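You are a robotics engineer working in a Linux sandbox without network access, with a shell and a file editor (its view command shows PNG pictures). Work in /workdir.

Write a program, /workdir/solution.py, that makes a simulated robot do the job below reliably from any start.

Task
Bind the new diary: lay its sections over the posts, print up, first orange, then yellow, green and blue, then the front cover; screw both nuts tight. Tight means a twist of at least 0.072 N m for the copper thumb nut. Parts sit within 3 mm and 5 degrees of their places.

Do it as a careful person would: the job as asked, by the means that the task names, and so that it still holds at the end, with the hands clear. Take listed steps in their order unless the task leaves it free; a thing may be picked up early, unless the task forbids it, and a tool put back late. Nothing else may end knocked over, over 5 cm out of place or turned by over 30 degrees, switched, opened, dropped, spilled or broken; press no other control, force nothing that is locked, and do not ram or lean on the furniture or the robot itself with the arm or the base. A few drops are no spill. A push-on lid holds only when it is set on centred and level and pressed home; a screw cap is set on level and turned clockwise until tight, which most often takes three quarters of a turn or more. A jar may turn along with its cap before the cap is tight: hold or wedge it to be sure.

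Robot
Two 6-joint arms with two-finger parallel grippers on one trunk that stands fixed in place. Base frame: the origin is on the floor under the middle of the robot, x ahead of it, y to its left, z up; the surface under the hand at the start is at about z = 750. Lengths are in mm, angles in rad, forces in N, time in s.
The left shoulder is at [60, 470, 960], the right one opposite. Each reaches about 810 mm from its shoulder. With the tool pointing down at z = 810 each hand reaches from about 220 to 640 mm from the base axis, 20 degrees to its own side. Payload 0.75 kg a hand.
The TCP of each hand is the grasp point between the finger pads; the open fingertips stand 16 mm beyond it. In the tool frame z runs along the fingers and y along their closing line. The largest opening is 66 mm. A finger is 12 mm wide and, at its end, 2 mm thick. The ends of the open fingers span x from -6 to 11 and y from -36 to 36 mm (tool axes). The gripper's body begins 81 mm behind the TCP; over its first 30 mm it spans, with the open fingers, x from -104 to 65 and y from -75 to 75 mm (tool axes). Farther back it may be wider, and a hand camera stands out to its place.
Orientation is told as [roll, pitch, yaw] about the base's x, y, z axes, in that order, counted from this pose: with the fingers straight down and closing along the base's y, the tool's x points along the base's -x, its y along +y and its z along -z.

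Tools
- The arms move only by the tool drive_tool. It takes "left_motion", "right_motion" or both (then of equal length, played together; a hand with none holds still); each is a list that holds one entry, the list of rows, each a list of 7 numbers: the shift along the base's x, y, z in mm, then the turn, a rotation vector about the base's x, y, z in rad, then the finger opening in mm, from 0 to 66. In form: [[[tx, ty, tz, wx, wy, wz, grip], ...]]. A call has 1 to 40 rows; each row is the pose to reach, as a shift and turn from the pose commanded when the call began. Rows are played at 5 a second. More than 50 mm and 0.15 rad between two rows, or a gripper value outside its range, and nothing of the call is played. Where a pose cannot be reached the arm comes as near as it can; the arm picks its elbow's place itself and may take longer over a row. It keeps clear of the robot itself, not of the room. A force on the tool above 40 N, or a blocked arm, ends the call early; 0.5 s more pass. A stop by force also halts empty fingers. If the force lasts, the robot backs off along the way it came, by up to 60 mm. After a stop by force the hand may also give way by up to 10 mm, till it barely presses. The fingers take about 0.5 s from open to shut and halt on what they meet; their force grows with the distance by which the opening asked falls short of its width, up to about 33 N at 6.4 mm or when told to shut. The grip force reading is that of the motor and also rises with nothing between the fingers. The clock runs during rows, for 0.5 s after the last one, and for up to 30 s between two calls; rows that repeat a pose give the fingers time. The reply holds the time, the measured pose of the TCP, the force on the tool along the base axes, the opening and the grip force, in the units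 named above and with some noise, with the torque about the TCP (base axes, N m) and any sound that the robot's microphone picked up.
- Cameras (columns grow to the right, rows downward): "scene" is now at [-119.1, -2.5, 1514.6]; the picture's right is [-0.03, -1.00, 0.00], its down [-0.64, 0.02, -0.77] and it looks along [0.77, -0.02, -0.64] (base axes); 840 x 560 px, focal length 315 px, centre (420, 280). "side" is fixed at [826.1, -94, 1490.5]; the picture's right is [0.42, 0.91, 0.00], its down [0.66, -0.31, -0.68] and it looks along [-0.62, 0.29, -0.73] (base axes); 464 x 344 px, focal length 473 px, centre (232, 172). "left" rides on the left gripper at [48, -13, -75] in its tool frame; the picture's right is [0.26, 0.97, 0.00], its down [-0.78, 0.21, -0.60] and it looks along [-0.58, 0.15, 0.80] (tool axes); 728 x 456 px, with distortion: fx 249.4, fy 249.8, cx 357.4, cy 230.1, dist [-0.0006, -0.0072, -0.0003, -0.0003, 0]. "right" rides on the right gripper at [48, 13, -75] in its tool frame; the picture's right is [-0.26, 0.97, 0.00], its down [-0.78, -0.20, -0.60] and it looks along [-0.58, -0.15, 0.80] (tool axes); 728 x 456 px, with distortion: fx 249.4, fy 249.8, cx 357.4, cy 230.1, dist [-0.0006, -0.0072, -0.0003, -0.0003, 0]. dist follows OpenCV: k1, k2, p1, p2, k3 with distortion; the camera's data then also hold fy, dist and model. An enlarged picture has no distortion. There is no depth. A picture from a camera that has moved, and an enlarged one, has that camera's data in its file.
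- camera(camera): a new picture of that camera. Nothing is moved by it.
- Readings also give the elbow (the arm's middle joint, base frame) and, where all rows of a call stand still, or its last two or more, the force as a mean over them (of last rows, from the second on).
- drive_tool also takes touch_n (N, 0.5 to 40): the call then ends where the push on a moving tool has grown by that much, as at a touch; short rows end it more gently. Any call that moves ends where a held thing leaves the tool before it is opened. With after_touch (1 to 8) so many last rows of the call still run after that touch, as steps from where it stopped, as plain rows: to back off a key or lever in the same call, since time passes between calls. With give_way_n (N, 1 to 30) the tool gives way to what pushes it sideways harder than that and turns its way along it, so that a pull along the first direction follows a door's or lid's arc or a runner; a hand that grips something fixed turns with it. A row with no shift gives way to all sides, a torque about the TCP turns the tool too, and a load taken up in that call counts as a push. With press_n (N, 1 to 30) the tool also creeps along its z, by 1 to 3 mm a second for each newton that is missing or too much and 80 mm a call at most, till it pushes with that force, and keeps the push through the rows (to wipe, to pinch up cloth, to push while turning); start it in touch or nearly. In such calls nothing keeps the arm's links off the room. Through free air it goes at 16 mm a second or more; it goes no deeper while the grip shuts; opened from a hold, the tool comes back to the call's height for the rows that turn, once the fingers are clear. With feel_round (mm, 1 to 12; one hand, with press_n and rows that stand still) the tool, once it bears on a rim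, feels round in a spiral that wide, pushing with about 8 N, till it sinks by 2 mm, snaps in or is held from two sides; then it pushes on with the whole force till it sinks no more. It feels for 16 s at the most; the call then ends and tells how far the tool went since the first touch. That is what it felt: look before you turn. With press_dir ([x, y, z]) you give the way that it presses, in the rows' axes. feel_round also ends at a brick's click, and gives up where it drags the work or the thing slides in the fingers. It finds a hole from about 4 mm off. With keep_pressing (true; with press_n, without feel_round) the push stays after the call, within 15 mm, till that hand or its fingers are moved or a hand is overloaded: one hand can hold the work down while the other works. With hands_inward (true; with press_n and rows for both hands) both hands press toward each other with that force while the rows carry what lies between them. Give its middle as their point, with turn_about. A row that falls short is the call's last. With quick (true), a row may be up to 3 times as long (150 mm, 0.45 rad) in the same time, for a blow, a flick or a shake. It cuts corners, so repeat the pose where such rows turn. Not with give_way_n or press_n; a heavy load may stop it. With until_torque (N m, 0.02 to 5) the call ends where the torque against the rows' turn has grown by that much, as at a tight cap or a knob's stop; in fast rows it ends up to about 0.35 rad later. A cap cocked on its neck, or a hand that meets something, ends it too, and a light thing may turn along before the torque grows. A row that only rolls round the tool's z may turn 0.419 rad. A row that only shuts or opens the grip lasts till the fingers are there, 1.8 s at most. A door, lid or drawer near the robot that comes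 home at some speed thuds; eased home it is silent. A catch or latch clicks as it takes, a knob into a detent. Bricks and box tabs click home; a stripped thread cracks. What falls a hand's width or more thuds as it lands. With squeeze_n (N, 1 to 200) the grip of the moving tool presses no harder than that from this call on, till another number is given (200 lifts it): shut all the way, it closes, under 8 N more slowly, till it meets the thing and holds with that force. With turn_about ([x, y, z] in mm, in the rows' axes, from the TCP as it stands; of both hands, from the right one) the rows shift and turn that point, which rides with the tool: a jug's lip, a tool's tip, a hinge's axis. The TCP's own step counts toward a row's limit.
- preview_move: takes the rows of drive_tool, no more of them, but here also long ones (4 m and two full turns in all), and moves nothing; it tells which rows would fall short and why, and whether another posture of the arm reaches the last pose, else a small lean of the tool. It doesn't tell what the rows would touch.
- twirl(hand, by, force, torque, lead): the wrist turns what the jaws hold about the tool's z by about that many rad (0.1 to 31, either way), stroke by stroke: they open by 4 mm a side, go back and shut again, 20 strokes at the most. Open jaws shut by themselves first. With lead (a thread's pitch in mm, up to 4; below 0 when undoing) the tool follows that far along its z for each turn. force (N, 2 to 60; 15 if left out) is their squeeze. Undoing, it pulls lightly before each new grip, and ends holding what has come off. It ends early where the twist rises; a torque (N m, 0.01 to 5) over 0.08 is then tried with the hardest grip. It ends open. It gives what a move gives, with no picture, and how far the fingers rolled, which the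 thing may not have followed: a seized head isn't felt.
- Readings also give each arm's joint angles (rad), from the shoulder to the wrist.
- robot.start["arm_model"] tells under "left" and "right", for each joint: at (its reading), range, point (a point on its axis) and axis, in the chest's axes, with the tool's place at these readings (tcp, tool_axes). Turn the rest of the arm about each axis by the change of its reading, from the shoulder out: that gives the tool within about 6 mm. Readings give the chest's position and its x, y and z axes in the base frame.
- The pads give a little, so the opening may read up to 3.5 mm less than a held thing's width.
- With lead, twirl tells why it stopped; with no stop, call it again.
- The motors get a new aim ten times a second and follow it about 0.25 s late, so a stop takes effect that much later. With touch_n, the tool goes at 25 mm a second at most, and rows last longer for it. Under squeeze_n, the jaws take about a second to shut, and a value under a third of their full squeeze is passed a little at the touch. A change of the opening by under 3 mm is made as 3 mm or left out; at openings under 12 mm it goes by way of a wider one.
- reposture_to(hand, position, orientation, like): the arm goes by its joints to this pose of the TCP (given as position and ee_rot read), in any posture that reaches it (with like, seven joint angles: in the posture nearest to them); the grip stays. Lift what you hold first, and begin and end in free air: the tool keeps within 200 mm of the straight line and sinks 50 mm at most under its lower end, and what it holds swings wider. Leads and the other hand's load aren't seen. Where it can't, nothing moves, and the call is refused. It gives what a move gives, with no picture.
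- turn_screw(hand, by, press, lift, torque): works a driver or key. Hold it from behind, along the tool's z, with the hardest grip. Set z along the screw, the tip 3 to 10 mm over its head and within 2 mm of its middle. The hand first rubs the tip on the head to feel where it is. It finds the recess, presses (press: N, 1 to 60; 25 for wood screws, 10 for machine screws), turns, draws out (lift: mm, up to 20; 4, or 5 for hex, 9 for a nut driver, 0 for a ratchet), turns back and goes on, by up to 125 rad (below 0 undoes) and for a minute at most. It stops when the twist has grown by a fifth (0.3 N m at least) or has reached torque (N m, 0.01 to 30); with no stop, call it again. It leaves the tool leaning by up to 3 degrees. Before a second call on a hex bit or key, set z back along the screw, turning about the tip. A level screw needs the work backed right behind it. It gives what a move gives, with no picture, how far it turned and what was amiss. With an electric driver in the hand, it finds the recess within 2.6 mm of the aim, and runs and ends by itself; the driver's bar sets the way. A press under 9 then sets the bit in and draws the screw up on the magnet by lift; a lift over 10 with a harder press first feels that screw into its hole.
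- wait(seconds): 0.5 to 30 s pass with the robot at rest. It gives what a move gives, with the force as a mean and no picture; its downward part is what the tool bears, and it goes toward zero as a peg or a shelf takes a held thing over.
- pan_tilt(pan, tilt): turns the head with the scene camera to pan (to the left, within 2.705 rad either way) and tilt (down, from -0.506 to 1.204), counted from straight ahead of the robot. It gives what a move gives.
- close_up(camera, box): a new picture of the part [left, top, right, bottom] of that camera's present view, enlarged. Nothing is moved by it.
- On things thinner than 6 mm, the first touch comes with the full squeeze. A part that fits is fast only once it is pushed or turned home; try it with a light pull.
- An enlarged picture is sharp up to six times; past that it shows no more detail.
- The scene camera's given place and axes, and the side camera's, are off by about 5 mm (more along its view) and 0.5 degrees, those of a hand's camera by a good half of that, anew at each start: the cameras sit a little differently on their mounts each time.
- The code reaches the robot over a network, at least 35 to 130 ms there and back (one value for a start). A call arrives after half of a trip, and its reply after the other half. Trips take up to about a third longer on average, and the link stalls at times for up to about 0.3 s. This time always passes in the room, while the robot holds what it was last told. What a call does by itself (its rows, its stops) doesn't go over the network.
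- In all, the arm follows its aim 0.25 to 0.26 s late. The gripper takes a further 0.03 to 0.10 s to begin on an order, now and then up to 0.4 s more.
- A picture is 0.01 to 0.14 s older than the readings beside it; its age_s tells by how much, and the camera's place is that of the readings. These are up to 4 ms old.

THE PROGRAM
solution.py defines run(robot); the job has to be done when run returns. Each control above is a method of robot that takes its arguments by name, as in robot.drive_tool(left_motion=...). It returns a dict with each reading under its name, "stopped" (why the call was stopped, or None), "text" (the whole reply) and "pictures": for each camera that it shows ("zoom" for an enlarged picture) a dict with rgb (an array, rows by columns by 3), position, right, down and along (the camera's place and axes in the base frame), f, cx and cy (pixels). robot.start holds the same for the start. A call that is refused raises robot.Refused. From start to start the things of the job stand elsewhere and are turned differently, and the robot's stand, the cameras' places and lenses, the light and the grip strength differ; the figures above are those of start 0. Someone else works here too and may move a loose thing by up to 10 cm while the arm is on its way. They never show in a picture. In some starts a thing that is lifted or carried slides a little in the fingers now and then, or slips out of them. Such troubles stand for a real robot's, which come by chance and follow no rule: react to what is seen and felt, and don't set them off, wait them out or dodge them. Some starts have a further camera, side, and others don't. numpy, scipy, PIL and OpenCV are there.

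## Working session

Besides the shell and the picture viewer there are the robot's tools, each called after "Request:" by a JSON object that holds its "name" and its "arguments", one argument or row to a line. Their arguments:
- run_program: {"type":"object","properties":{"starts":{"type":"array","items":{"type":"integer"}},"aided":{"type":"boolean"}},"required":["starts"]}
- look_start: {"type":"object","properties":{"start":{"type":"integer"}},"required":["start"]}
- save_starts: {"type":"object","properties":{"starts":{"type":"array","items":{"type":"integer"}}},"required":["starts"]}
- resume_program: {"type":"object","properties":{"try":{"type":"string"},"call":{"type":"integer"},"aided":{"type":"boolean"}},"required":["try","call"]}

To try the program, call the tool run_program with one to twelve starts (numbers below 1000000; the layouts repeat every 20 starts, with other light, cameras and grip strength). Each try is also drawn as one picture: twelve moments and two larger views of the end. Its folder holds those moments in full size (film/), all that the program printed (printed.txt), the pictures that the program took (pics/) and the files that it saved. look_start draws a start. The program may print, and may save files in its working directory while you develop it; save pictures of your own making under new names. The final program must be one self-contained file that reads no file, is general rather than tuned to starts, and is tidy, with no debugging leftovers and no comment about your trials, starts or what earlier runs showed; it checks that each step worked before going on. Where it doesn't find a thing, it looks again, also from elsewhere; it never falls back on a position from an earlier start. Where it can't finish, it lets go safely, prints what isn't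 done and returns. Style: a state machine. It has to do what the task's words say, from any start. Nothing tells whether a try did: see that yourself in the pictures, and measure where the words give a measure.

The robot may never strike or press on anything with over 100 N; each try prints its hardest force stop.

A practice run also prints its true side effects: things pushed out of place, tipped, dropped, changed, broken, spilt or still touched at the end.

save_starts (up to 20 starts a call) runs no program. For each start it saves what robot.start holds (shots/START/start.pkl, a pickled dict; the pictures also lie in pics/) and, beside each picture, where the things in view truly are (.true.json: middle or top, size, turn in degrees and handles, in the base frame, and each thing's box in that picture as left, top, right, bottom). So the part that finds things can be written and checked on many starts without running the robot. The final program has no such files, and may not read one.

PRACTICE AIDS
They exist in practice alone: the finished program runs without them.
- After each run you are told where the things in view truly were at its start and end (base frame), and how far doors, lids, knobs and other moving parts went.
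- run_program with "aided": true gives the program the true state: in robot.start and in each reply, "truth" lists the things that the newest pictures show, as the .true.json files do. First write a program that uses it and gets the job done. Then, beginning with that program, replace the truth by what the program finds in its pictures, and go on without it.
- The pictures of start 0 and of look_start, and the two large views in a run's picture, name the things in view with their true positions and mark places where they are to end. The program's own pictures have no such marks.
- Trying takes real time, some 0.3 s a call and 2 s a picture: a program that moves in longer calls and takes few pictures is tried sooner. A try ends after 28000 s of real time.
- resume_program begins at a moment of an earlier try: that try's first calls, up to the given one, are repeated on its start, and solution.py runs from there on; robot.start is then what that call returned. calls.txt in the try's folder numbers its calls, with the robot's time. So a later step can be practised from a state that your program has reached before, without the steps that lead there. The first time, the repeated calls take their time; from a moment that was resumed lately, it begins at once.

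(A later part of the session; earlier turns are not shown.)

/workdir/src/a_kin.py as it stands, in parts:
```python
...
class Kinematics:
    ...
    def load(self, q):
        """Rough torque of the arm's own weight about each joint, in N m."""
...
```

```bash
cd /workdir && cat src/c_cam.py src/d_shapes.py
```

```text
# ---------------------------------------------------------------- pictures

GAMMA = 2.2


def ramp(values, low, high):
    return np.clip((values - low) / (high - low), 0, 1)


def sample(image, pixels):
    grid = np.asarray(pixels, np.float32)
    flat = cv2.remap(image, grid.reshape(-1, grid.shape[-2], 2), None, cv2.INTER_LINEAR,
                     borderMode=cv2.BORDER_REPLICATE)
    return flat.reshape(grid.shape[:-1] + image.shape[2:])


def colour_cast(rgb):
    """The tint of a camera, taken from the bright, nearly grey parts of a picture."""
    pixels = rgb[::3, ::3].reshape(-1, 3).astype(float)
    pixels = pixels[(pixels.max(1) < 248) & (pixels.min(1) > 0.7 * pixels.max(1))]
    if len(pixels) < 100:
        return np.ones(3)
    bright = np.median(pixels[pixels.min(1) >= 0.7 * np.percentile(pixels.min(1), 97)], axis=0)
    return bright / bright.mean()


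class View:
    """A picture with its pinhole camera; `pose` has x right, y down and z along the view."""

    def __init__(self, picture, cast, scale=1.0):
        self.f, self.centre = scale * picture["f"], scale * np.array([picture["cx"], picture["cy"]]) - 0.5
        self.pose = frame(picture["down"], picture["along"], picture["position"])
        self.rgb = cv2.resize(np.ascontiguousarray(picture["rgb"], np.uint8), None, fx=scale, fy=scale,
                              interpolation=cv2.INTER_AREA)
        self.size = np.array(self.rgb.shape[1::-1])
        self.light = cv2.GaussianBlur((self.rgb / np.float32(255)) ** GAMMA, (0, 0), 0.7)
        smooth = cv2.GaussianBlur(self.rgb / cast.astype(np.float32), (0, 0), 0.8)
        self.hue, self.chroma, value = cv2.split(cv2.cvtColor(smooth, cv2.COLOR_RGB2HSV))
        self.value = value / max(np.percentile(value[::4, ::4], 95), 120)
        self.masks = {}

    def project(self, points):
        local = self.pose.inv()(points)
        return self.centre + self.f * local[..., :2] / np.maximum(local[..., 2:], 1e-3)

    def shows(self, pixels, border=4):
        return np.all((pixels > border) & (pixels < self.size - 1 - border), axis=-1)

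    def rays(self, pixels):
        flat = (np.asarray(pixels, float) - self.centre) / self.f
        return unit(np.concatenate([flat, np.ones_like(flat[..., :1])], -1) @ self.pose.R.T)

    def on_level(self, pixels, height):
        rays = self.rays(pixels)
        return self.pose.p + rays * (height - self.pose.p[2]) / rays[..., 2:]

    def mask(self, colour, blur=0.0):
        """How much each pixel looks like the named colour, from 0 to 1."""
        if (colour, blur) not in self.masks:
            if blur:
                mask = cv2.GaussianBlur(self.mask(colour), (0, 0), blur)
            else:
                (hue, sure, out), chroma, value = PALETTE[colour.split()[0]]
                mask = ramp(np.abs((self.hue - hue + 180) % 360 - 180), out, sure)
                for channel, (a, b, c, d) in ((self.chroma, chroma), (self.value, value)):
                    mask = mask * ramp(channel, a, b) * ramp(channel, d, c)
            self.masks[colour, blur] = mask.astype(np.float32)
        return self.masks[colour, blur]


# Hue (middle, sure within, out beyond), then saturation and brightness (from, full, full, to).
PALETTE = {
    "white": ((0, 181, 182), (-1, 0, 0.2, 0.33), (0.35, 0.55, 8, 9)),
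    "orange": ((24, 9, 15), (0.5, 0.66, 1, 2), (0.12, 0.22, 8, 9)),
    "yellow": ((53, 10, 17), (0.35, 0.55, 1, 2), (0.12, 0.22, 8, 9)),
    "green": ((115, 32, 45), (0.18, 0.3, 1, 2), (0.12, 0.22, 8, 9)),
    "blue": ((211, 10, 18), (0.3, 0.45, 1, 2), (0.2, 0.32, 8, 9)),
    "navy": ((235, 25, 70), (0.03, 0.16, 1, 2), (-1, 0, 0.38, 0.55)),
    "brown": ((20, 16, 30), (0.14, 0.26, 0.6, 0.75), (-1, 0, 0.6, 0.85)),
    "wood": ((30, 10, 18), (0.3, 0.45, 0.75, 0.9), (-1, 0, 0.8, 1.0)),
    "copper": ((20, 12, 20), (0.25, 0.42, 1, 2), (0.1, 0.2, 8, 9)),
    "black": ((0, 181, 182), (-1, 0, 0.45, 0.7), (-1, 0, 0.28, 0.42)),
}
# Reflections and shadows turn these grey, so any edge counts for them.
GLOSSY = ("brown", "brown top", "navy", "navy top")


# ---------------------------------------------------------------- fitting shapes to pictures

class Solid:
    """A convex piece of one colour; only traced pieces give edges to fit, all of them hide others."""

    def __init__(self, corners, colour, traced=True):
        self.corners, self.colour, self.traced = np.array(corners, float), colour, traced
        hull = ConvexHull(self.corners)
        self.faces = hull.equations
        self.planes = np.unique(self.faces.round(6), axis=0)
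        self.edges = np.array([(a, b, *np.delete(hull.simplices[a], k))
                               for a in range(len(self.faces)) for k, b in enumerate(hull.neighbors[a]) if a < b])

    def distance(self, eye, rays):
        """How far each ray travels before it meets the piece."""
        slope = rays @ self.planes[:, :3].T
        slope[np.abs(slope) < 1e-9] = 1e-9
        reach = -(self.planes[:, :3] @ eye + self.planes[:, 3]) / slope
        enter, leave = np.where(slope < 0, reach, 0).max(1), np.where(slope > 0, reach, np.inf).min(1)
        return np.where((enter < leave) & (enter > 0), enter, np.inf)

    def silhouette(self, eye):
        """Close points along the outline seen from the eye, with their tangents and inward normals."""
        facing = self.faces[:, :3] @ eye + self.faces[:, 3] > 0
        rows = [np.zeros((0, 9))]
        for _, _, i, j in self.edges[facing[self.edges[:, 0]] != facing[self.edges[:, 1]]]:
            a, b = self.corners[i], self.corners[j]
            length = np.linalg.norm(b - a)
            inward = unit(np.cross(a - eye, b - a))
            inward *= np.sign(inward @ (self.corners.mean(0) - a))
            trim = min(3.0, 0.15 * length)
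            along = np.arange(trim, length - trim, 0.25)[:, None] / length
            rows.append(np.c_[a + along * (b - a), np.tile(np.r_[(b - a) / length, inward], (len(along), 1))])
        return np.split(np.vstack(rows), 3, axis=1)


def first_hit(view, pixels, bodies):
    """Distance and colour of the nearest modelled piece behind each pixel."""
    rays = view.rays(pixels)
    nearest, colours = np.full(len(rays), np.inf), np.full(len(rays), "", "U12")
    for solids, pose in bodies:
        eye, local = pose.inv()(view.pose.p), rays @ pose.R
        for solid in solids:
            distance = solid.distance(eye, local)
            colours[distance < nearest] = solid.colour
            nearest = np.minimum(nearest, distance)
    return nearest, colours


class Outline:
    """The colour borders that a body at a given pose shows in one view."""

    def __init__(self, view, solids, pose, others, spacing):
        self.view = view
        rows, colours = [np.zeros((0, 7))], []
        for solid in (s for s in solids if s.traced):
            points, tangents, inward = solid.silhouette(pose.inv()(view.pose.p))
            pixels = view.project(pose(points))
            run = view.project(pose(points + 0.25 * tangents)) - pixels
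            length = np.linalg.norm(run, axis=1) * view.shows(pixels)
            keep = np.diff(np.cumsum(length) // spacing, prepend=0) > 0
            normals = unit(run[keep] @ [[0, 1], [-1, 0]])
            side = view.project(pose(points[keep] + 0.25 * inward[keep])) - pixels[keep]
            normals *= np.sign(np.sum(normals * side, axis=1, keepdims=True))
            rows.append(np.c_[points[keep], pixels[keep], normals])
            colours += [solid.colour] * keep.sum()
        points, pixels, normals = np.split(np.vstack(rows), [3, 5], axis=1)
        colours, bodies = np.array(colours, "U12"), [(solids, pose), *others]
        reach = np.linalg.norm(pose(points) - view.pose.p, axis=1)
        (_, inner), (depth, edge), (_, near), (_, far) = (
            first_hit(view, pixels + step * normals, bodies) for step in (2.5, 0.2, -0.2, -2.5))
        keep = (inner == colours) & (edge == colours) & (depth > reach - 4) & (near != colours) & (far != colours)
        self.points, self.normals, self.colours = points[keep], normals[keep], colours[keep]
        self.plain = (near == far)[keep]

    def slopes(self, pose):
        """Pixels of inward movement of each point for a small step of the body."""
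        world = pose(self.points)
        here = self.view.project(world)
        shift = np.stack([np.sum((self.view.project(world + 0.01 * axis) - here) * self.normals, axis=1) / 0.01
                          for axis in (X, Y, Z)], axis=1)
        return np.c_[shift, np.cross(world - pose.p, shift)]

    def lookup(self, pixels, blur=0.0):
        """Each point's own colour mask at pixels[..., point, :]."""
        values = np.zeros(pixels.shape[:-1], np.float32)
        for colour in set(self.colours):
            own = self.colours == colour
            values[..., own] = sample(self.view.mask(colour, blur), pixels[..., own, :])
        return values

    def contrast(self, turns, shifts, scale):
        """Summed colour step across the outline, for each of many poses."""
        pixels = self.view.project(self.points @ turns.transpose(0, 2, 1) + shifts[:, None])
        step = scale * self.normals
        return (self.lookup(pixels + step, 0.6 * scale) - self.lookup(pixels - step, 0.6 * scale)).sum(1)

    def measure(self, pose, width):
        """Inward offset of the picture's edge from each point, and how clear that edge is."""
        if not len(self.points):
            return np.zeros(0), np.zeros(0)
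        offsets = np.arange(-width - 2, width + 2.1, 0.5)
        pixels = self.view.project(pose(self.points)) + offsets[:, None, None] * self.normals
        light, mask = sample(self.view.light, pixels), self.lookup(pixels)
        light *= 255 / GAMMA * (light.mean(0) + 0.004) ** (1 / GAMMA - 1)
        slope = np.linalg.norm(light[6:-2] - light[2:-6], axis=-1)
        step, offsets = np.maximum(mask[8:] - mask[:-8], 0.35 * np.isin(self.colours, GLOSSY)), offsets[4:-4]
        peaks = (slope[1:-1] >= slope[:-2]) & (slope[1:-1] > slope[2:])
        merit = peaks * np.sqrt(slope[1:-1]) * step[1:-1] / (1 + (offsets[1:-1, None] / width) ** 2)
        best, each = merit.argmax(0) + 1, np.arange(len(self.points))
        a, b, c = slope[best - 1, each], slope[best, each], slope[best + 1, each]
        fine = np.clip(0.25 * (c - a) / np.maximum(2 * b - a - c, 1e-3), -0.5, 0.5)
        return offsets[best] + fine, (merit.max(0) > 0) * ramp(step[best, each], 0.08, 0.4) * ramp(b, 3, 12)


def spread(shift, turn, lever=(0, 0, 0), axes=np.eye(3)):
    """Covariance of a pose: shifts in mm, and turns in degrees about a point `lever` short of the origin."""
    modes = np.zeros((6, 6))
    modes[:3, :3] = (axes * shift).T
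    modes[3:, 3:] = (axes * np.radians(turn)).T
    modes[3:, :3] = np.cross(modes[3:, 3:], lever)
    return modes.T @ modes + np.diag([1e-4] * 3 + [1e-8] * 3)


class Fit:
    """The pose of a body that best explains its edges in the views, near a guess with a known spread."""

    def __init__(self, views, solids, guess, prior, others=(), spacing=5.0):
        self.views, self.solids, self.others, self.spacing = views, solids, others, spacing
        self.guess, self.stiffness = guess, np.linalg.inv(prior)
        self.pose, self.quality, self.support, self.covariance = guess, 0.0, 0.0, prior
        results = [self.refine(pose, (5.0, 3.0, 2.5)) for pose in self.search(prior)]
        if results:
            results.append(self.refine(guess, (2.5, 2.5, 2.5)))
            _, self.pose, self.quality, self.support, self.covariance = max(results, key=lambda r: r[0])

    def outlines(self, pose, thinning=1.0):
        return [Outline(view, self.solids, pose, self.others, self.spacing * thinning) for view in self.views]

    def search(self, prior):
        """Coarse to fine random search on blurred colour masks; returns the best few distinct poses."""
        random = np.random.default_rng(0)
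        outlines = self.outlines(self.guess)
        thinning = max(1.0, sum(len(o.points) for o in outlines) / 160)
        slopes = np.vstack([o.slopes(self.guess) for o in outlines])
        if len(slopes) < 6:
            return []
        metric = slopes.T @ slopes / len(slopes)
        roam = np.sqrt(np.trace(metric @ prior))
        kept, scatter = np.zeros((1, 6)), 1.5 * prior
        for scale in [s for s in (12.0, 8.0, 5.0, 5.0, 3.0, 3.0, 2.0) if s < max(0.6 * roam, 2.5)]:
            steps = np.vstack([kept, kept[random.integers(len(kept), size=1800)]
                               + random.standard_normal((1800, 6)) @ np.linalg.cholesky(scatter).T])
            turns = Rotation.from_rotvec(steps[:, 3:]).as_matrix() @ self.guess.R
            outlines = self.outlines(self.guess.stepped(kept[0]), thinning)
            score = sum(o.contrast(turns, self.guess.p + steps[:, :3], scale) for o in outlines)
            score = score / max(sum(len(o.points) for o in outlines), 1)
            steps = steps[np.argsort(0.002 * np.sum(steps @ self.stiffness * steps, axis=1) - score)]
            kept = []
            while len(steps) and len(kept) < 16:
                kept.append(steps[0])
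                apart = steps - steps[0]
                steps = steps[np.sum(apart @ metric * apart, axis=1) > (0.8 * scale) ** 2]
            kept, scatter = np.array(kept), np.linalg.inv(4 * self.stiffness + 8 * metric / scale ** 2)
        return [self.guess.stepped(step) for step in kept[:2]]

    def refine(self, pose, widths):
        """Robust least squares on the edges, to a fraction of a pixel."""
        for width in widths:
            outlines = self.outlines(pose)
            slopes = np.vstack([o.slopes(pose) for o in outlines])
            offsets, clear = np.hstack([o.measure(pose, width) for o in outlines])
            trust = clear * np.where(np.hstack([o.plain for o in outlines]), 1.0, 0.3)
            away, step = self.guess.step_to(pose), np.zeros(6)
            for tolerance in (width, 1.5, 1.0, 0.7, 0.7):
                weight = 0.5 * trust / (1 + ((offsets - slopes @ step) / tolerance) ** 2) ** 2
                normal = slopes.T @ (weight[:, None] * slopes) + self.stiffness
                step = np.linalg.solve(normal, slopes.T @ (weight * offsets) - self.stiffness @ away)
            pose = pose.stepped(step)
        support = np.sum(clear * ramp(np.abs(offsets - slopes @ step), 1.6, 0.8))
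        away = self.guess.step_to(pose)
        quality = support / max(len(offsets), 6)
        return quality - 0.002 * away @ self.stiffness @ away, pose, quality, support, np.linalg.inv(normal)


# ---------------------------------------------------------------- shapes
# Parts and cradle have x towards the head of the page, y towards the spine and z out of the print.

def box(xs, ys, zs, colour, traced=True):
    return Solid([(x, y, z) for x in xs for y in ys for z in zs], colour, traced)


def round_solid(rings, colour, centre=(0, 0), traced=True):
    angles = np.arange(24) * np.pi / 12
    return Solid([(centre[0] + r * np.cos(a), centre[1] + r * np.sin(a), z) for r, z in rings for a in angles],
                 colour, traced)


def finger_solids(gap):
    """The fingers with a small margin."""
    levels = [(17, (-2.5, 11), (0, 3)), (-45, (-24, 28), (0, 17)), (-60, (-27, 30), (-0.5, 30)),
              (-81, (-27, 30), (-0.5, 32))]
    return [Solid([(x, side * (gap / 2 + y), z) for z, xs, ys in piece for x in xs for y in ys], "black", False)
            for side in (-1, 1) for piece in (levels[:2], levels[1:])]


def corners_of(solids):
    return np.vstack([solid.corners for solid in solids])


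HAND_BODY = [box(*span, "black", False) for span in (
    ((-25, 35), (-75, 75), (-115, -81)), ((-104, -25), (-24, 24), (-135, -81)),
    ((30, 66), (-30, 30), (-100, -65)), ((-35, 35), (-45, 45), (-230, -115)))]
HAND_HULL = corners_of(HAND_BODY + finger_solids(66))


def hand_solids(gap):
    return finger_solids(gap) + HAND_BODY


# The cradle's origin is the middle of the back cover's upper face.
CRADLE_HEIGHT = 53.0
POSTS = np.array([[-40.0, 42.5, 29.0], [40.0, 42.5, 29.0]])
CRADLE_RIM = [((-88.4, 88.4), (55.1, 67)), *(((76.6 * s, 88.4 * s), (-64.9, 55.1)) for s in (-1, 1)),
              *(((60.5 * s, 76.6 * s), (-64.9, -55.1)) for s in (-1, 1))]
CRADLE = [
    box((-70, 70), (-51, 33), (0, 0.2), "white"),
    box((-76, 76), (-54.5, 54.5), (-3, 0), "navy", False),
    *(box(xs, ys, (-53, -0.1), "brown") for xs, ys in CRADLE_RIM),
    *(box(xs, ys, (-0.1, 0), "brown top") for xs, ys in CRADLE_RIM),
    box((-76.6, 76.6), (-25, 55.1), (-53, -3), "brown", False),
    *(box((60.5 * s, 76.6 * s), (-55.1, -25), (-53, -3), "brown", False) for s in (-1, 1)),
    *(round_solid([(2.5, 0), (2.5, 28), (1.5, 29)], "copper", post[:2], False) for post in POSTS),
]

POST_TIP = [round_solid([(2.5, -6), (2.5, -1), (1.5, 0)], "copper")]

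# The sorter's origin is the middle of its foot, with x along the slots and z up.
SLOTS = 38.0 * np.arange(-2, 3)
SORTER = [box((-60, 60), (-90, 90), (0, 8), "wood"),
          *(box((-60, 60), (y + 3.5 * s, y + 8.5 * s), (8, 40), "wood", False) for y in SLOTS for s in (-1, 1))]

# A nut's origin is the middle of its underside.
NUT_WIDTH, PITCH = 20.0, 0.8
NUT = [round_solid([(9.9, 0), (9.9, 8.8), (8.2, 10.3), (2, 11)], "copper")]


class Part:
    """A section or the front cover; its origin is its middle."""

    def __init__(self, name, colour, length, width, thickness):
        self.name, self.colour, self.thickness = name, colour, thickness
        self.half = x, y, z = np.array([length, width, thickness]) / 2
        self.holes = np.array([[post[0], y - 12, -z] for post in POSTS])
        self.corners = box((-x, x), (-y, y), (-z, z), colour).corners
        if colour == "navy":
            self.solids = [box((-x, x), (-y, y), (-z, z - 0.1), "navy"), box((-x, x), (-y, y), (z - 0.1, z), "navy top")]
        else:
            self.solids = [*(box((-x, x), (-y, y), (s * z, s * (z - 0.7)), colour) for s in (-1, 1)),
                           box((-x, x), (-y, y), (0.7 - z, z - 0.7), "white")]

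    def in_slot(self, y):
        return Pose(np.c_[-X, -Z, -Y], [0, y, 8 + self.half[1]])


PARTS = [*(Part(f"the {colour} section", colour, 148, 105, 5) for colour in ("orange", "yellow", "green", "blue")),
         Part("the front cover", "navy", 152, 109, 3)]
STACK_HEIGHT = sum(part.thickness for part in PARTS)
```

```bash
cd /workdir && cat src/e_rig.py src/x_debug.py src/x_util.py; cat tools/mv.py tools/show.py tools/p.sh tools/snap.py tools/ed.py
```

```text
# ---------------------------------------------------------------- the robot

FINEST_DETAIL = 2.8    # pixels to a mm; the shapes are not known more finely


class Rig:
    """Both arms and the cameras, with the latest readings."""

    def __init__(self, robot):
        self.robot, self.reading = robot, robot.start
        self.left, self.right = self.arms = Arm(self, "left"), Arm(self, "right")
        self.wide, self.casts, self.scene_error = {}, {}, Pose()

    def call(self, name, **arguments):
        try:
            reply = getattr(self.robot, name)(**arguments)
        except self.robot.Refused as refusal:
            raise Trouble(f"{name} was refused: {refusal}") from None
        if "left_position" in reply:
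            self.reading = reply
        return reply

    def prepare_cameras(self):
        """Aim the head at the desk, and note each camera's lens, tint and mount."""
        self.call("pan_tilt", pan=0.0, tilt=0.92)
        for name in ("scene", "left", "right"):
            picture = self.call("camera", camera=name)["pictures"][name]
            self.casts[name] = colour_cast(picture["rgb"])
            self.wide[name] = View(picture, self.casts[name])
        for arm in self.arms:
            arm.given_mount = arm.mount = arm.read_pose.inv() @ self.wide[arm.side].pose

    def look(self, points, arm=None, margin=20.0):
        """An enlarged view of the points, from the scene camera or from an arm's camera."""
        name = arm.side if arm else "scene"
        wide = self.wide[name]
        if arm:
            wide.pose = arm.pose @ arm.mount
        pixels = wide.project(np.reshape(points, (-1, 1, 3)) + margin * OCTAHEDRON).reshape(-1, 2)
        low, high = np.clip([pixels.min(0), pixels.max(0)], 0, wide.size)
        half = wide.size / 2 * np.clip(np.max((high - low) / wide.size), 1 / 6, 0.98)
        middle = np.clip((low + high) / 2, half, wide.size - half)
        frame_box = [int(round(v)) for v in (*(middle - half), *(middle + half))]
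        picture = self.call("close_up", camera=name, box=frame_box)["pictures"]["zoom"]
        depth = max(wide.pose.inv()(np.reshape(points, (-1, 3)).mean(0))[2], 70)
        view = View(picture, self.casts[name], min(1.0, FINEST_DETAIL * depth / picture["f"]))
        if arm:
            view.joints = arm.joints_at(view.pose @ arm.given_mount.inv())
            view.pose = arm.true_pose(view.joints) @ arm.mount
        else:
            view.given_pose, view.pose = view.pose, view.pose @ self.scene_error
        return view


def camera_posture(arm, target, azimuth, elevation, distance, roll=0.0):
    """Joints that show the target between the open fingers, seen along the azimuth; angles in degrees."""
    azimuth, elevation, roll = np.radians([azimuth, elevation, roll])
    ahead = np.array([np.cos(azimuth), np.sin(azimuth), 0])
    along = ahead * np.cos(elevation) - Z * np.sin(elevation)
    camera = frame(ahead + Z, along, target - distance * along) @ Pose(rot(Z * roll) @ rot(-0.35 * X))
    q = arm.upright(camera @ arm.mount.inv())
    return q if q is not None and arm.lowest(q) > FREE_AIR else None


def first(candidates):
    return next((candidate for candidate in candidates if candidate is not None), None)


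def adjust(rig, cradle, sightings):
    """Adjust the arms' errors, the camera mounts and the cradle's pose so that all sightings of the cradle agree.

    A sighting is (arm or None, view, fit). Returns the cradle's pose and each sighting's misfit.
    """
    degree = np.radians(1)
    arm_scale = np.r_[degree * np.array([1, 1, 0, 1, 2.5, 2, 2]), degree * np.array([0, .04, 0, .04, .15, .15, 0]),
                      2, 2, 3, [0.3 * degree] * 3, 3, 3, 3, 0.4 * degree, 0.4 * degree, 0]
    scale = np.r_[30, 30, 2, 0, 0, 3 * degree, 5, 5, 8, [0.5 * degree] * 3, arm_scale, arm_scale]
    free = scale > 0
    records = [(arm, view, view.pose.inv() @ fit.pose, arm and arm.kin.load(view.joints),
                np.linalg.inv(np.linalg.cholesky(4 * fit.covariance + spread(0.2, 0.12))))
               for arm, view, fit in sightings]
    # The readings are nearly right where the hands usually work.
    usual = [arm.kin.inverse(Pose(TOOL_DOWN, [400, 0.4 * arm.kin.shoulder[1], 810]), arm.kin.at) for arm in rig.arms]

    def errors(numbers):
        values = np.zeros(len(scale))
        values[free] = numbers * scale[free]
        placed, rig.scene_error = cradle.stepped(values[:6]), Pose().stepped(values[6:12])
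        for arm, q, own in zip(rig.arms, usual, np.split(values[12:], 2)):
            arm.base, arm.offsets, arm.flex, arm.mount = Pose(), own[:7], own[7:14], arm.given_mount.stepped(own[14:20])
            arm.base = Pose(None, arm.kin.forward(q).p).stepped(own[20:]) @ Pose(None, -arm.true_pose(q).p)
        rows = []
        for arm, view, seen, load, whiten in records:
            camera = (arm.base @ arm.kin.forward(view.joints + arm.offsets + arm.flex * load) @ arm.mount if arm
                      else view.given_pose @ rig.scene_error)
            rows.append(whiten @ placed.step_to(camera @ seen))
        return placed, np.array(rows)

    def residuals(numbers):
        rows = errors(numbers)[1]
        return np.r_[(rows / (1 + np.sum(rows ** 2, axis=1, keepdims=True) / 16) ** 0.3).ravel(), numbers]

    placed, rows = errors(least_squares(residuals, np.zeros(free.sum()), max_nfev=30, ftol=1e-4).x)
    return placed, np.linalg.norm(rows, axis=1)


# ---------------------------------------------------------------- finding things on the desk

TABLE = 750.0
DESK = np.stack(np.meshgrid(np.arange(200.0, 660, 5), np.arange(-420.0, 440, 5), [0.0]), -1).reshape(-1, 3)


def locate(name, views, solids, guess, prior, others, least=0.4, spacing=5.0):
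    """The pose of a thing near the guess; the search is widened once before the thing counts as missing."""
    fit = Fit(views, solids, guess, prior, others, spacing)
    if fit.quality < least + 0.25:
        wider = Fit(views, solids, guess, 12 * prior, others, spacing)
        fit = wider if wider.quality > fit.quality + 0.12 else fit
    if fit.quality < least:
        raise Trouble(f"{name} is not where it was expected")
    return fit.pose


def on_desk(shift, turn):
    """The spread of a thing that stands on the desk."""
    return spread([shift, shift, 0.7], [0.2, 0.2, turn])


def sideways(pose):
    """The spread of a part whose place is known well but for the way that it faces."""
    return spread([0.3, 0.3, 1.5], [0.4, 0.4, 0.1], axes=pose.R)


def in_fingers(pose):
    return spread([3, 3, 0.6], [0.7, 0.7, 3], axes=pose.R)


def sweep(view, points, colours, yaw):
    """For each place on the desk and each colour, how well that colour fits at each of the points."""
    pixels = view.project(DESK[:, None] + flat_pose(None, yaw)(points))
    return np.stack([sample(view.mask(colour, 1.5), pixels) * view.shows(pixels) for colour in colours], axis=1)


def cradle_guesses(view, table):
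    """Likely cradle poses: a brown rim on three sides, with something else inside and the desk beyond."""
    rim = [(x, y, 0) for x in (-82, 82) for y in range(-55, 61, 23)] + [(x, 61, 0) for x in range(-60, 61, 24)]
    rest = [(x, y, 0) for x in (-40, 0, 40) for y in (-35, 0, 22)] + [(-20, -75, 0), (0, -75, 0)]
    rest += [(104, y, 0) for y in (-40, 0, 40)] + [(x, 96, 0) for x in (-40, 0, 40)]
    found = []
    for yaw in range(-40, 41, 5):
        brown = sweep(view, np.array(rim + rest) + Z * (table + CRADLE_HEIGHT), ["brown"], yaw)[:, 0]
        score = brown[:, :len(rim)].mean(1) - brown[:, len(rim):].mean(1)
        found.append((score.max(), flat_pose(DESK[score.argmax()] + Z * (table + CRADLE_HEIGHT), yaw)))
    return [pose for _, pose in sorted(found, key=lambda entry: -entry[0])[:2]]


def sorter_guesses(view, table, parts):
    """Likely sorter poses, each with the slot of every part that should still stand in it."""
    points = [(x, y + side, table + z) for y in SLOTS for x in (-66, -5, 30, 66) for z, side in ((80, 0), (100, 0))]
    found = []
    for yaw in range(-40, 41, 4):
        fits = sweep(view, points, [part.colour for part in parts], yaw)
        fits = fits.reshape(len(DESK), len(parts), len(SLOTS), -1).mean(-1)
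        score = np.minimum(fits.max(2).sum(1), np.sort(fits.max(1))[:, -len(parts):].sum(1))
        for _ in range(2):
            best = score.argmax()
            rows, slots = linear_sum_assignment(-fits[best])
            found.append((fits[best][rows, slots].sum(), flat_pose(DESK[best] + Z * table, yaw), tuple(slots)))
            score[np.linalg.norm(DESK - DESK[best], axis=1) < 30] = 0
    guesses = []
    for _, pose, slots in sorted(found, key=lambda entry: -entry[0]):
        if all(slots != other or np.linalg.norm(pose.p - place.p) > 25 for place, other in guesses):
            guesses.append((pose, slots))
    return [(pose, dict(zip(parts, SLOTS[list(slots)]))) for pose, slots in guesses[:3]]


def nuts_in(view, level, others):
    """Fits of all nuts that lie at this height."""
    blobs = cv2.morphologyEx(np.uint8(view.mask("copper") > 0.5), cv2.MORPH_CLOSE, np.ones((5, 5), np.uint8))
    _, _, stats, _ = cv2.connectedComponentsWithStats(blobs)
    fits = []
    for left, top, width, height, area in stats[1:]:
        place = view.on_level([left + width / 2, top + height / 2], level + 6) - 6 * Z
        scale = view.f / view.pose.inv()(place)[2]
        within = np.all((place > DESK.min(0) - 20)[:2] & (place < DESK.max(0) + 20)[:2])
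        if within and scale > 0 and 130 < area / scale ** 2 < 750 and max(width, height) / scale < 42:
            fits.append(Fit([view], NUT, Pose(None, place), spread([2, 2, 0.2], 0), others, spacing=2.5))
    return [fit for fit in fits if fit.quality > 0.45]


def moved_solids(solids, pose):
    return [Solid(pose(solid.corners), solid.colour, solid.traced) for solid in solids]


def filled_sorter(slots):
    return SORTER + [solid for part, y in slots.items() for solid in moved_solids(part.solids, part.in_slot(y))]


# ---- development layer
import pickle, time, traceback
np.set_printoptions(precision=2,suppress=True,linewidth=170)
T0=time.time()
LOG=dict(fits=[],moves=[],notes=[]); CALLS=[0]; TRUTH={}; RIG=[None]
KNOWN=('time_s','left_','right_','chest','head pan','left joints allow','right joints allow')
def extra(r): return [l for l in r['text'].split('\n') if not l.startswith(KNOWN)]
def _truth(r):
    if r.get('truth'):
        TRUTH['nuts']=[]
        for t in r['truth']:
            if 'nut' in t['name']: TRUTH['nuts'].append(t)
            else: TRUTH[t['name'].split()[0] if 'travel' not in t['name'] else 'x']=t
def tr(n):
    t=TRUTH.get(n)
    return t and ([(x['centre'],x['yaw'],x['tilt']) for x in t] if n=='nuts' else (t['centre'],t['yaw'],t['tilt'],t['foot_top_z']))
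_call=Rig.call
def call(self,name,**a):
    if RIG[0] is None: RIG[0]=self; _truth(self.robot.start)
    CALLS[0]+=1
    if CALLS[0]>1600 or time.time()-T0>3000: raise KeyboardInterrupt('cap')
    r=_call(self,name,**a); _truth(r)
    if name not in('close_up','camera','preview_move') and (extra(r) or r['stopped']): print('   [%d] %s:'%(CALLS[0],name),extra(r),r['stopped'])
    return r
Rig.call=call
_look=Rig.look
def look(self,points,arm=None,*a,**k):
    v=_look(self,points,arm,*a,**k); v.number=CALLS[0]; v.cast=self.casts[arm.side if arm else 'scene']
    LOG.setdefault('views',[]).append((v.number,arm and arm.side,(v.pose.R,v.pose.p),v.cast,dict(TRUTH),v.f)); return v
Rig.look=look
_fit=Fit.__init__
def _S(ss): return [(s.corners.astype('f4'),s.colour,s.traced) for s in ss]
def fit(self,views,solids,guess,prior,others=(),*a,**k):
    _fit(self,views,solids,guess,prior,others,*a,**k)
    st=traceback.extract_stack(); who=[f.name for f in st if not f.name.startswith('<') and f.name!='locate'][-2]
    LOG['fits'].append(dict(who=who,views=[(v.number,(v.pose.R,v.pose.p),v.cast) for v in views],solids=_S(solids),guess=(guess.R,guess.p),prior=prior,others=[(_S(s),(p.R,p.p)) for s,p in others],pose=(self.pose.R,self.pose.p),q=self.quality,n=self.support,a=a,k=k))
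    d=guess.step_to(self.pose)
    if who!='nuts_in' or self.quality>0.4: print('   fit%d %s %s q%.2f n%d d'%(len(LOG['fits'])-1,who,[v.number for v in views],self.quality,self.support),d[:3].round(1),np.degrees(d[3:]).round(1))
Fit.__init__=fit
_follow=Arm.follow
def follow(self,path,*a,**k):
    r=_follow(self,path,*a,**k)
    if self.in_step: LOG['moves'].append((CALLS[0],self.side,len(path),self.joints_at(self.aim),self.joints,self.wish.copy(),self.push.copy(),self.kin.load(self.wish),len(self.cargo)))
    return r
Arm.follow=follow
def _count(name):
    f=getattr(Arm,name)
    def g(self,target,point=(0,0,0),*a,**k):
        n=CALLS[0]
        try: return f(self,target,point,*a,**k)
        finally: print('   [%d] %s %s'%(CALLS[0],name,self.side),(self.pose(point)-target).round(2),'calls',CALLS[0]-n,'Fz',self.read('wrist_force')[2])
    setattr(Arm,name,g)
_count('settle'); _count('sink')
def say(a,tag=''):
    e=a.goal.step_to(a.pose)
    print('   [%d]'%CALLS[0],tag,a.side,'p',a.pose.p.round(1),'err',e[:3].round(1),np.degrees(e[3:]).round(1),'F',a.read('wrist_force'),'T',a.read('torque'),'gap',a.gap,a.read('gripper_force'))
def NOTE(*a): print('   [%d]'%CALLS[0],*a)
def _after(cls,name,fn):
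    f=getattr(cls,name)
    def g(self,*a,**k):
        r=f(self,*a,**k); fn(self,r,*a); return r
    setattr(cls,name,g)
_after(Binder,'sight_part',lambda j,r,*a:NOTE('holes',((j.cradle.inv()@r)(j.part.holes)-POSTS).ravel().round(1),np.degrees(rotvec((j.cradle.inv()@r).R)).round(1),'gap',j.right.gap,'cradle',j.cradle.p.round(1),tr(j.part.name.split()[1]) or ''))
_after(Binder,'sight_nut',lambda j,r,*a:NOTE('nut at',r.round(1),tr('nuts') or ''))
_after(Binder,'find_cradle',lambda j,r,*a:NOTE('cradle',j.cradle.p.round(1),np.degrees(rotvec(j.cradle.R))[2].round(1),tr('back') or ''))
_after(Binder,'plan_pick',lambda j,r,*a:NOTE('plan',r[0].side,r[1].p.round(1),r[1].R[:,2],r[2] and r[2].p.round(1),'nuts',np.array(j.loose_nuts).round(0).tolist()))
_after(Arm,'grasp',lambda a,r,*x:NOTE('grasp',a.side,a.gap,a.read('gripper_force')))
_adjust=adjust
def adjust(rig,*a):
    r=_adjust(rig,*a); NOTE('adjust',r[0].p,r[1].round(1),[np.degrees(x.offsets).round(1).tolist() for x in rig.arms]); return r
import copy, base64, zlib
def _plain(v):
    if isinstance(v,Pose): return ('Pose',v.R,v.p)
    if isinstance(v,Arm): return ('Arm',v.side)
    if isinstance(v,Part): return ('Part',PARTS.index(v))
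    if isinstance(v,State): return ('State',v.name)
    if isinstance(v,View): return ('View',v.f,v.centre,v.size,_plain(v.pose))
    if isinstance(v,list): return [_plain(x) for x in v]
    if isinstance(v,dict): return {_plain(k):_plain(x) for k,x in v.items()}
    return v
def _live(v,job):
    if isinstance(v,tuple) and v and isinstance(v[0],str):
        if v[0]=='Pose': return Pose(*v[1:])
        if v[0]=='Arm': return getattr(job.rig,v[1])
        if v[0]=='Part': return PARTS[v[1]]
        if v[0]=='State': return State[v[1]]
        if v[0]=='View':
            w=View.__new__(View); w.f,w.centre,w.size=v[1:4]; w.pose=_live(v[4],job); return w
    if isinstance(v,list): return [_live(x,job) for x in v]
    if isinstance(v,dict): return {_live(k,job):_live(x,job) for k,x in v.items()}
    return v
def _objs(job): return [job,job.rig,job.left,job.right]
def _wrap(name):
    f=getattr(Binder,name)
    def g(self):
        print('== [%d] %s t=%.0f'%(CALLS[0],name,self.rig.reading['time_s']))
        LOG.setdefault('snaps',{})[CALLS[0]]=(name,[{k:copy.deepcopy(_plain(v)) for k,v in o.__dict__.items() if k not in('rig','robot','reading','kin','arms','left','right')} for o in _objs(self)],self.rig.robot.start['arm_model'])
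        return f(self)
    setattr(Binder,name,g)
for _s in State:
    if hasattr(Binder,_s.name.lower()): _wrap(_s.name.lower())
def _run(robot):
    if 'SNAP' not in globals(): return Binder(robot).run()
    n,(name,states,model)=pickle.loads(zlib.decompress(base64.b64decode(SNAP)))
    robot.start['arm_model']=model; job=Binder(robot); CALLS[0]=n
    for o,d in zip(_objs(job),states): o.__dict__.update(_live(d,job))
    if 'experiment' in globals(): return experiment(job)
    job.run(State[globals().get('FROM',name).upper()])
def run(robot):
    try: _run(robot)
    except BaseException: print('CRASH',traceback.format_exc()[-700:])
    finally:
        pickle.dump(LOG,open('log.pkl','wb'))
        print(' '*2600)

np.set_printoptions(precision=2,suppress=True,linewidth=170)
KNOWN=('time_s','left_','right_','chest','head pan','left joints allow','right joints allow')
def extra(r): return [l for l in r['text'].split('\n') if not l.startswith(KNOWN)]
def say(a,tag=''):
    e=a.aim.step_to(a.pose)
    print(tag,a.side,'t',a.rig.reading['time_s'],'p',a.pose.p,'err',e[:3],np.degrees(e[3:]),'F',a.read('wrist_force'),'T',a.read('torque'),'gap',a.gap,a.read('gripper_force'),extra(a.rig.reading))
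def thing(r,name):
    return [t for t in r['truth'] if t['name'].startswith(name)]
def proj(p,P):
    d=np.array(P)-p['position']; return np.array([p['cx']+p['f']*(d@p['right'])/(d@p['along']),p['cy']+p['f']*(d@p['down'])/(d@p['along'])])
def zoom(rig,cam,pic,P,k):
    u=proj(pic,P); h,w=pic['rgb'].shape[:2]; w2,h2=w/k/2,h/k/2
    u=np.clip(u,[w2,h2],[w-w2,h-h2])
    return rig.call('close_up',camera=cam,box=[int(u[0]-w2),int(u[1]-h2),int(u[0]+w2),int(u[1]+h2)])
"""mv.py RUN first last : commanded and reached joints"""
import sys; sys.path.insert(0,'/workdir/tools')
from show import *
run=rundir(sys.argv[1]); log=getlog(run); st=start(0)
K={s:Kinematics(st['arm_model'][s],Pose(np.array(st["chest axes"]).T, st["chest position"])) for s in('left','right')}
prev={}; J=[0,1,3,4,5,6]
f=lambda v,n=6:' '.join('%*.1f'%(n,x) for x in v)
for n,side,rows,aim,q,wish,push,load,c in log['moves']:
    if int(sys.argv[2])<=n<=int(sys.argv[3]) and side in prev:
        k=K[side]; a0,q0=prev[side]
        print(n,side[0],'%2d'%rows,'dcmd',f(1e3*(aim-a0)[J[:5]]),'| dq',f(1e3*(q-q0)[J[:5]]),'| lead',f(1e3*(aim-q)[J],5),'| dP cmd',f(k.forward(aim).p-k.forward(a0).p,4),'got',f(k.forward(q).p-k.forward(q0).p,4),'q3 %.2f'%q[3])
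    prev[side]=aim,q
"""show.py RUN fit-indices... : overlay logged fits (env REFIT=1 refits; W,H,COLS set the sheet)"""
import sys,os; sys.path.insert(0,'/workdir/tools')
from common import *
for f in ['a_kin','b_arm','c_cam','d_shapes','e_rig']: exec(open(f'/workdir/src/{f}.py').read())
def rundir(r): return r if os.path.isdir(r) else sorted(glob.glob(f'/workdir/runs/*{r}'))[-1]
import functools
@functools.lru_cache(4)
def getlog(run): return pickle.load(open(run+'/log.pkl','rb'))
def picfile(run,n):
    ns=[v[0] for v in getlog(run)['views']]; fs=sorted(glob.glob(run+'/pics/*_zoom.png'),key=lambda f:int(os.path.basename(f).split('_')[0]))
    return fs[len(fs)-len(ns)+ns.index(n)]
def getview(run,n,pose=None,cast=None):
    if pose is None: pose,cast=[(v[2],v[3]) for v in getlog(run)['views'] if v[0]==n][0]
    pic=loadpic(picfile(run,n)); e=[v for v in getlog(run)['views'] if v[0]==n][0]
    v=View(pic,cast,e[5]/pic['f'] if len(e)>5 else 1.0); v.pose=Pose(*pose); return v
def getfit(run,F):
    S=lambda ss:[Solid(*s) for s in ss]
    return [getview(run,*v) for v in F['views']],S(F['solids']),Pose(*F['guess']),F['prior'],[(S(s),Pose(*p)) for s,p in F['others']]
if __name__=='__main__':
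    run=rundir(sys.argv[1]); log=pickle.load(open(run+'/log.pkl','rb')); ims=[];lab=[]
    for i in sys.argv[2:]:
        if i[0]=='p': ims.append(loadpic(picfile(run,int(i[1:])))['rgb']); lab.append(i); continue
        F=log['fits'][int(i)]; vs,S,g,pr,oth=getfit(run,F); pose=Pose(*F['pose'])
        if os.environ.get('REFIT'):
            f=Fit(vs,S,g,pr,oth,*F['a'],**F['k']); pose=f.pose; print(i,f.quality,f.support,g.step_to(pose))
        for v in vs: ims.append(draw(v,S,pose,oth,Outline=Outline,crop=not os.environ.get('FULL'))); lab.append(f"{i} {F['who']} {F['q']:.2f}")
    e=os.environ.get; sheet(ims,int(e('COLS',min(3,len(ims)))),int(e('W',500)),int(e('H',380)),labels=lab)
#!/bin/sh
# p.sh RUN : printed text without padding
cut -c1-${W:-200} $(ls -d /workdir/runs/*$1 | tail -1)/printed.txt | grep -v '^ *$'
"""snap.py RUN CALL : write tmp/snap.py holding the job state at that call"""
import sys,glob,pickle,zlib,base64
run=sorted(glob.glob(f'/workdir/runs/*{sys.argv[1]}'))[-1]; S=pickle.load(open(run+'/log.pkl','rb'))['snaps']
if len(sys.argv)<3: print({k:v[0] for k,v in S.items()})
else:
    n=int(sys.argv[2]); open('/workdir/tmp/snap.py','w').write('\nSNAP=%r\n'%base64.b64encode(zlib.compress(pickle.dumps((n,S[n]))))); print(run,n,S[n][0])
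def sub(f,a,b):
    f='/workdir/src/'+{'a':'a_kin','b':'b_arm','c':'c_cam','d':'d_shapes','e':'e_rig','f':'f_job','x':'x_debug'}[f]+'.py'
    s=open(f).read(); assert s.count(a)>=1,(f,a); open(f,'w').write(s.replace(a,b))
def between(f,a,b,new):
    f='/workdir/src/'+{'a':'a_kin','b':'b_arm','c':'c_cam','d':'d_shapes','e':'e_rig','f':'f_job','x':'x_debug'}[f]+'.py'
    s=open(f).read(); i=s.index(a); j=s.index(b,i); open(f,'w').write(s[:i]+new+s[j:])
```

```bash
cd /workdir && ls runs | tail -6; tools/p.sh 030_start25 | awk '/find_nut/{f=1} f' | head -60; ls runs/030_start25 runs/030_start25/film; sed -n 478,495p runs/030_start25/calls.txt | cut -c1-260
```

```text
028_start25
029_start25
030_start25
030_start29
030_start31
030_start32
== [435] find_nut t=734
   fit193 nuts_in [436] q1.00 n13 d [1.7 0.6 0. ] [-0.  0. -0.]
   fit194 nuts_in [436] q1.00 n16 d [1.5 1.  0. ] [-0.  0. -0.]
== [436] pick_nut t=734
   [436] plan left [349.4 286.7 765.2] [ 0.  0. -1.] [326.9  45.2 765.2] nuts [[349.0, 287.0, 749.0], [572.0, 217.0, 749.0]]
   fit195 sight_nut [439] q0.75 n35 d [ 1.2 -0.2 -0. ] [0. 0. 0.]
   [439] nut at [350.6 286.5 749.2] [([348.0, 286.0, 755.0], 15.0, 0), ([570.0, 218.0, 755.0], 26.0, 0)]
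   [449] sink left [ 0.66 -0.29 10.06] calls 9 Fz 19.9
   [451] grasp left 18.7 29.0
== [453] pass_nut t=759
   [467] sink left [ 0.47 -1.2   8.96] calls 12 Fz 8.6
== [471] pick_nut t=785
   [471] plan right [327.2  43.9 765.2] [ 0.  0. -1.] None nuts [[327.0, 44.0, 749.0], [572.0, 217.0, 749.0]]
   fit196 sight_nut [475] q0.61 n28 d [-1.7 -2.4 -0. ] [-0.  0.  0.]
   [475] nut at [325.5  41.5 749.2] [([326.0, 41.0, 755.0], 105.0, 0), ([570.0, 218.0, 755.0], 26.0, 0)]
   [486] sink right [-0.14  0.18 10.14] calls 10 Fz 6.2
   [488] grasp right 19.0 28.8
   [489] drive_tool: ['heard: thud', 'stopped in row 9 (right hand): the held thing left the tool; the commanded pose is now the measured one'] stopped in row 9 (right hand): the held thing left the t
PICK_NUT: the right arm was stopped: stopped in row 9 (right hand): the held thing left the tool; the commanded pose is now the measured one
== [489] recover t=818
   fit197 find_cradle [496] q0.90 n44 d [ 0.  -0.1 -0. ] [ 0. -0. -0.]
   fit198 find_cradle [496] q0.66 n34 d [20.  -0.9  0.1] [ 0.   0.  -0.8]
   fit199 find_cradle [496] q0.66 n32 d [19.9 -0.9  0.1] [-0.   0.   4.1]
   [496] cradle [ 405.  -100.9  802.2] -0.8 ([405.0, -100.0, 816.0], -91.0, 0, [800.0, 832.0])
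== [496] choose t=833
== [496] find_nut t=833
   fit200 nuts_in [497] q1.00 n12 d [1.7 0.6 0. ] [-0.  0. -0.]
== [497] pick_nut t=833
   [497] plan left [572.  217.3 765.3] [ 0.  0. -1.] [326.9  45.2 765.2] nuts [[572.0, 217.0, 749.0]]
   fit201 sight_nut [500] q0.72 n32 d [ 0.7  0.3 -0. ] [ 0. -0. -0.]
   [500] nut at [572.8 217.6 749.2] [([176.0, 100.0, 56.0], -66.0, 90), ([570.0, 218.0, 755.0], 26.0, 0)]
   [513] sink left [ 0.04 -0.59  8.94] calls 12 Fz 3.3
   [515] grasp left 19.0 29.7
== [517] pass_nut t=865
   [531] sink left [ 0.33 -1.18 12.3 ] calls 12 Fz 3.5
== [535] pick_nut t=891
   [535] plan right [327.5  42.9 765.2] [ 0.  0. -1.] None nuts [[327.0, 43.0, 749.0]]
   fit202 sight_nut [539] q0.53 n24 d [-1.3 -1.  -0. ] [ 0. -0. -0.]
   [539] nut at [326.2  41.9 749.2] [([176.0, 100.0, 56.0], -66.0, 90), ([327.0, 41.0, 755.0], 115.0, 0)]
   [551] sink right [-0.26  0.88 10.18] calls 11 Fz 7.0
   [553] grasp right 19.0 28.7
== [555] set_nut t=926
   fit203 set_nut [558] q0.54 n9 d [ 0.4 -0.4 -0. ] [-0.  0. -0.]
   fit204 set_nut [558] q0.51 n8 d [ 0.4 -0.4 -0. ] [ 0.  0. -0.]
   fit205 set_nut [558] q0.44 n25 d [ 1.1 -0.  -0. ] [ 0.  0. -0.]
   [560] settle right [-0.08  1.03  0.2 ] calls 1 Fz 1.0
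   [568] sink right [ 0.27 -0.52  6.37] calls 8 Fz 3.8
   [572] settle right [-0.44 -0.79  0.62] calls 1 Fz -0.7
   [586] sink right [-0.31  0.6   4.65] calls 14 Fz 5.8
== [586] tighten t=956
   [587] stroke 4.7 0.75 [ 1.02 -1.4   5.31] 18.7 0.11
   [592] settle right [-0.31  0.04 -0.52] calls 3 Fz -1.7
   fit206 sight_nut [594] q0.52 n24 d [-0.5  1.2  0. ] [-0. -0. -0.]
   [594] nut at [445.4 -58.2 828.9] [([176.0, 100.0, 56.0], -66.0, 90), ([446.0, -58.0, 835.0], -105.0, 0)]
   [599] settle right [-0.44 -0.3   0.56] calls 5 Fz 0.1
   [600] grasp right 18.7 28.9
   [601] stroke 4.71 1.5 [ 0.47 -1.51  6.79] 18.7 0.12
   [603] settle right [ 0.77 -1.2  -0.32] calls 0 Fz -0.2
   fit207 sight_nut [605] q0.53 n25 d [-1.5 -0.   0. ] [-0. -0. -0.]
   [605] nut at [444.  -58.2 828.3] [([176.0, 100.0, 56.0], -66.0, 90), ([445.0, -58.0, 835.0], -15.0, 0)]
runs/030_start25:
calls.txt
film
film.png
log.pkl
pics
printed.txt
solution.py

runs/030_start25/film:
00_0s.png
01_60s.png
02_107s.png
03_178s.png
04_255s.png
05_406s.png
06_566s.png
07_822s.png
08_969s.png
09_1208s.png
10_1416s.png
11_1675s.png
478 805.6 s drive_tool
479 806.5 s drive_tool
480 807.3 s drive_tool
481 808.1 s drive_tool
482 809.0 s drive_tool
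483 809.8 s drive_tool
484 810.6 s drive_tool
485 811.4 s drive_tool
486 812.4 s drive_tool
487 813.4 s drive_tool
488 814.8 s drive_tool
489 817.9 s drive_tool
490 819.7 s drive_tool
491 822.1 s drive_tool
492 824.1 s drive_tool
493 824.9 s reposture_to
494 832.2 s drive_tool
495 833.4 s drive_tool
```

```bash
cd /workdir && python3 tools/mv.py 030_start25 474 491; python3 - <<'E'
import pickle
L=pickle.load(open('runs/030_start25/log.pkl','rb'))
for v in L['views']:
    if 470<v[0]<505: print(v[0],v[1],[(x['centre'],x['yaw'],x['tilt']) for x in v[4].get('nuts',[])])
E
ls runs/030_start25/pics | sed -n 1,400p | awk -F_ '{print $2}' | sort | uniq -c
```

```text
474 r 14 dcmd    0.2   69.5  290.0   -0.0 -352.5 | dq    1.3   61.9  289.5   -0.9 -358.2 | lead   5.3  -3.7 -15.1   0.9   5.7   3.6 | dP cmd  1.6  3.0 -127.0 got  0.9  2.7 -122.4 q3 0.77
476 r  5 dcmd    0.6   13.1   42.9   -0.0  -55.8 | dq    0.4   20.6   36.8    0.4  -52.4 | lead   5.5 -11.2  -9.0   0.5   2.2   3.5 | dP cmd -1.5 -2.2 -20.1 got -1.8 -2.8 -22.6 q3 0.80
477 r  1 dcmd    1.5    1.8   -1.0   -0.0   -0.0 | dq    0.3    4.2   -2.7    0.8    2.5 | lead   6.8 -13.6  -7.2  -0.3  -0.3   3.5 | dP cmd -0.8  0.4 -0.8 got -0.5 -0.3 -1.6 q3 0.80
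478 r  1 dcmd    1.1    4.5  -13.0    0.0    0.0 | dq    0.5    6.4  -11.8    1.0    5.2 | lead   7.4 -15.5  -8.4  -1.3  -5.5   3.2 | dP cmd  0.7  2.8  1.2 got  0.1  1.2 -0.3 q3 0.79
479 r  1 dcmd    0.5    1.9    5.1    0.0    0.0 | dq    0.6    3.6    1.1   -0.0    0.3 | lead   7.3 -17.3  -4.4  -1.3  -5.8   2.7 | dP cmd -1.1 -1.4 -2.6 got -0.8 -0.8 -2.4 q3 0.79
480 r  1 dcmd    0.0    4.4   -7.9   -0.0    0.0 | dq    0.2    5.7  -11.0    0.3    7.3 | lead   7.2 -18.5  -1.3  -1.6 -13.0   2.4 | dP cmd  0.6  1.2 -0.3 got  0.1  0.6 -0.1 q3 0.78
481 r  1 dcmd   -0.7    3.2   -1.0    0.0    0.0 | dq   -0.1    1.8   -1.3    0.1    0.5 | lead   6.6 -17.1  -1.0  -1.7 -13.5   4.6 | dP cmd  0.2 -0.5 -1.6 got -0.0 -0.1 -0.7 q3 0.78
482 r  1 dcmd   -0.5    3.4   -1.4    0.0    0.0 | dq   -0.1   -0.3    1.2    0.7   -8.2 | lead   6.2 -13.3  -3.6  -2.4  -5.3   5.0 | dP cmd  0.1 -0.4 -1.6 got  0.6  1.2 -0.2 q3 0.78
483 r  1 dcmd   -0.8  -17.5   18.1    0.0   -0.0 | dq    0.9   -6.1   12.8   -1.9  -11.5 | lead   4.6 -24.7   1.7  -0.6   6.1   3.8 | dP cmd -0.5 -1.8  4.9 got -0.2 -0.1 -0.2 q3 0.79
484 r  1 dcmd   -1.4   -4.7    5.6   -0.0   -0.0 | dq   -0.5   -6.2   12.5    1.4   -4.5 | lead   3.7 -23.3  -5.3  -2.0  10.6   4.9 | dP cmd  0.4 -1.0  1.1 got -0.7 -1.3 -0.0 q3 0.80
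485 r  1 dcmd   -1.3   21.1   -9.9    0.0    0.0 | dq    0.5    0.9   -1.7   -1.7    3.2 | lead   1.9  -3.0 -13.5  -0.3   7.4   3.9 | dP cmd  0.2 -1.3 -9.3 got -0.1 -0.3 -0.0 q3 0.80
486 r  1 dcmd   -1.1    4.7   -7.7   -0.0    0.0 | dq    0.2   10.0  -20.3   -0.8   17.6 | lead   0.6  -8.3  -0.8   0.4 -10.1   3.2 | dP cmd  1.2  0.8 -0.5 got  0.2  0.3  0.1 q3 0.78
487 r  1 dcmd   -0.6  -16.9   -8.2   -0.0    0.0 | dq    0.4    0.6  -10.0    0.3    0.2 | lead  -0.4 -25.8   1.0   0.2 -10.3   2.6 | dP cmd  2.8  4.5 12.2 got  1.0  2.5  2.5 q3 0.77
488 r  3 dcmd   -0.0   -0.0    0.0   -0.0   -0.0 | dq   -0.6    0.8   -1.4   -2.4   -6.0 | lead   0.2 -26.6   2.4   2.5  -4.3   3.5 | dP cmd -0.0 -0.0  0.0 got  1.4  0.9 -0.1 q3 0.77
475 right [([326.0, 41.0, 755.0], 105.0, 0), ([570.0, 218.0, 755.0], 26.0, 0)]
496 None [([176.0, 100.0, 56.0], -66.0, 90), ([570.0, 218.0, 755.0], 26.0, 0)]
497 None [([176.0, 100.0, 56.0], -66.0, 90), ([570.0, 218.0, 755.0], 26.0, 0)]
500 left [([176.0, 100.0, 56.0], -66.0, 90), ([570.0, 218.0, 755.0], 26.0, 0)]
      2 left.json
      2 left.png
      2 right.json
      2 right.png
      2 scene.json
      2 scene.png
      1 side.json
      1 side.png
    193 zoom.json
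    193 zoom.png
```

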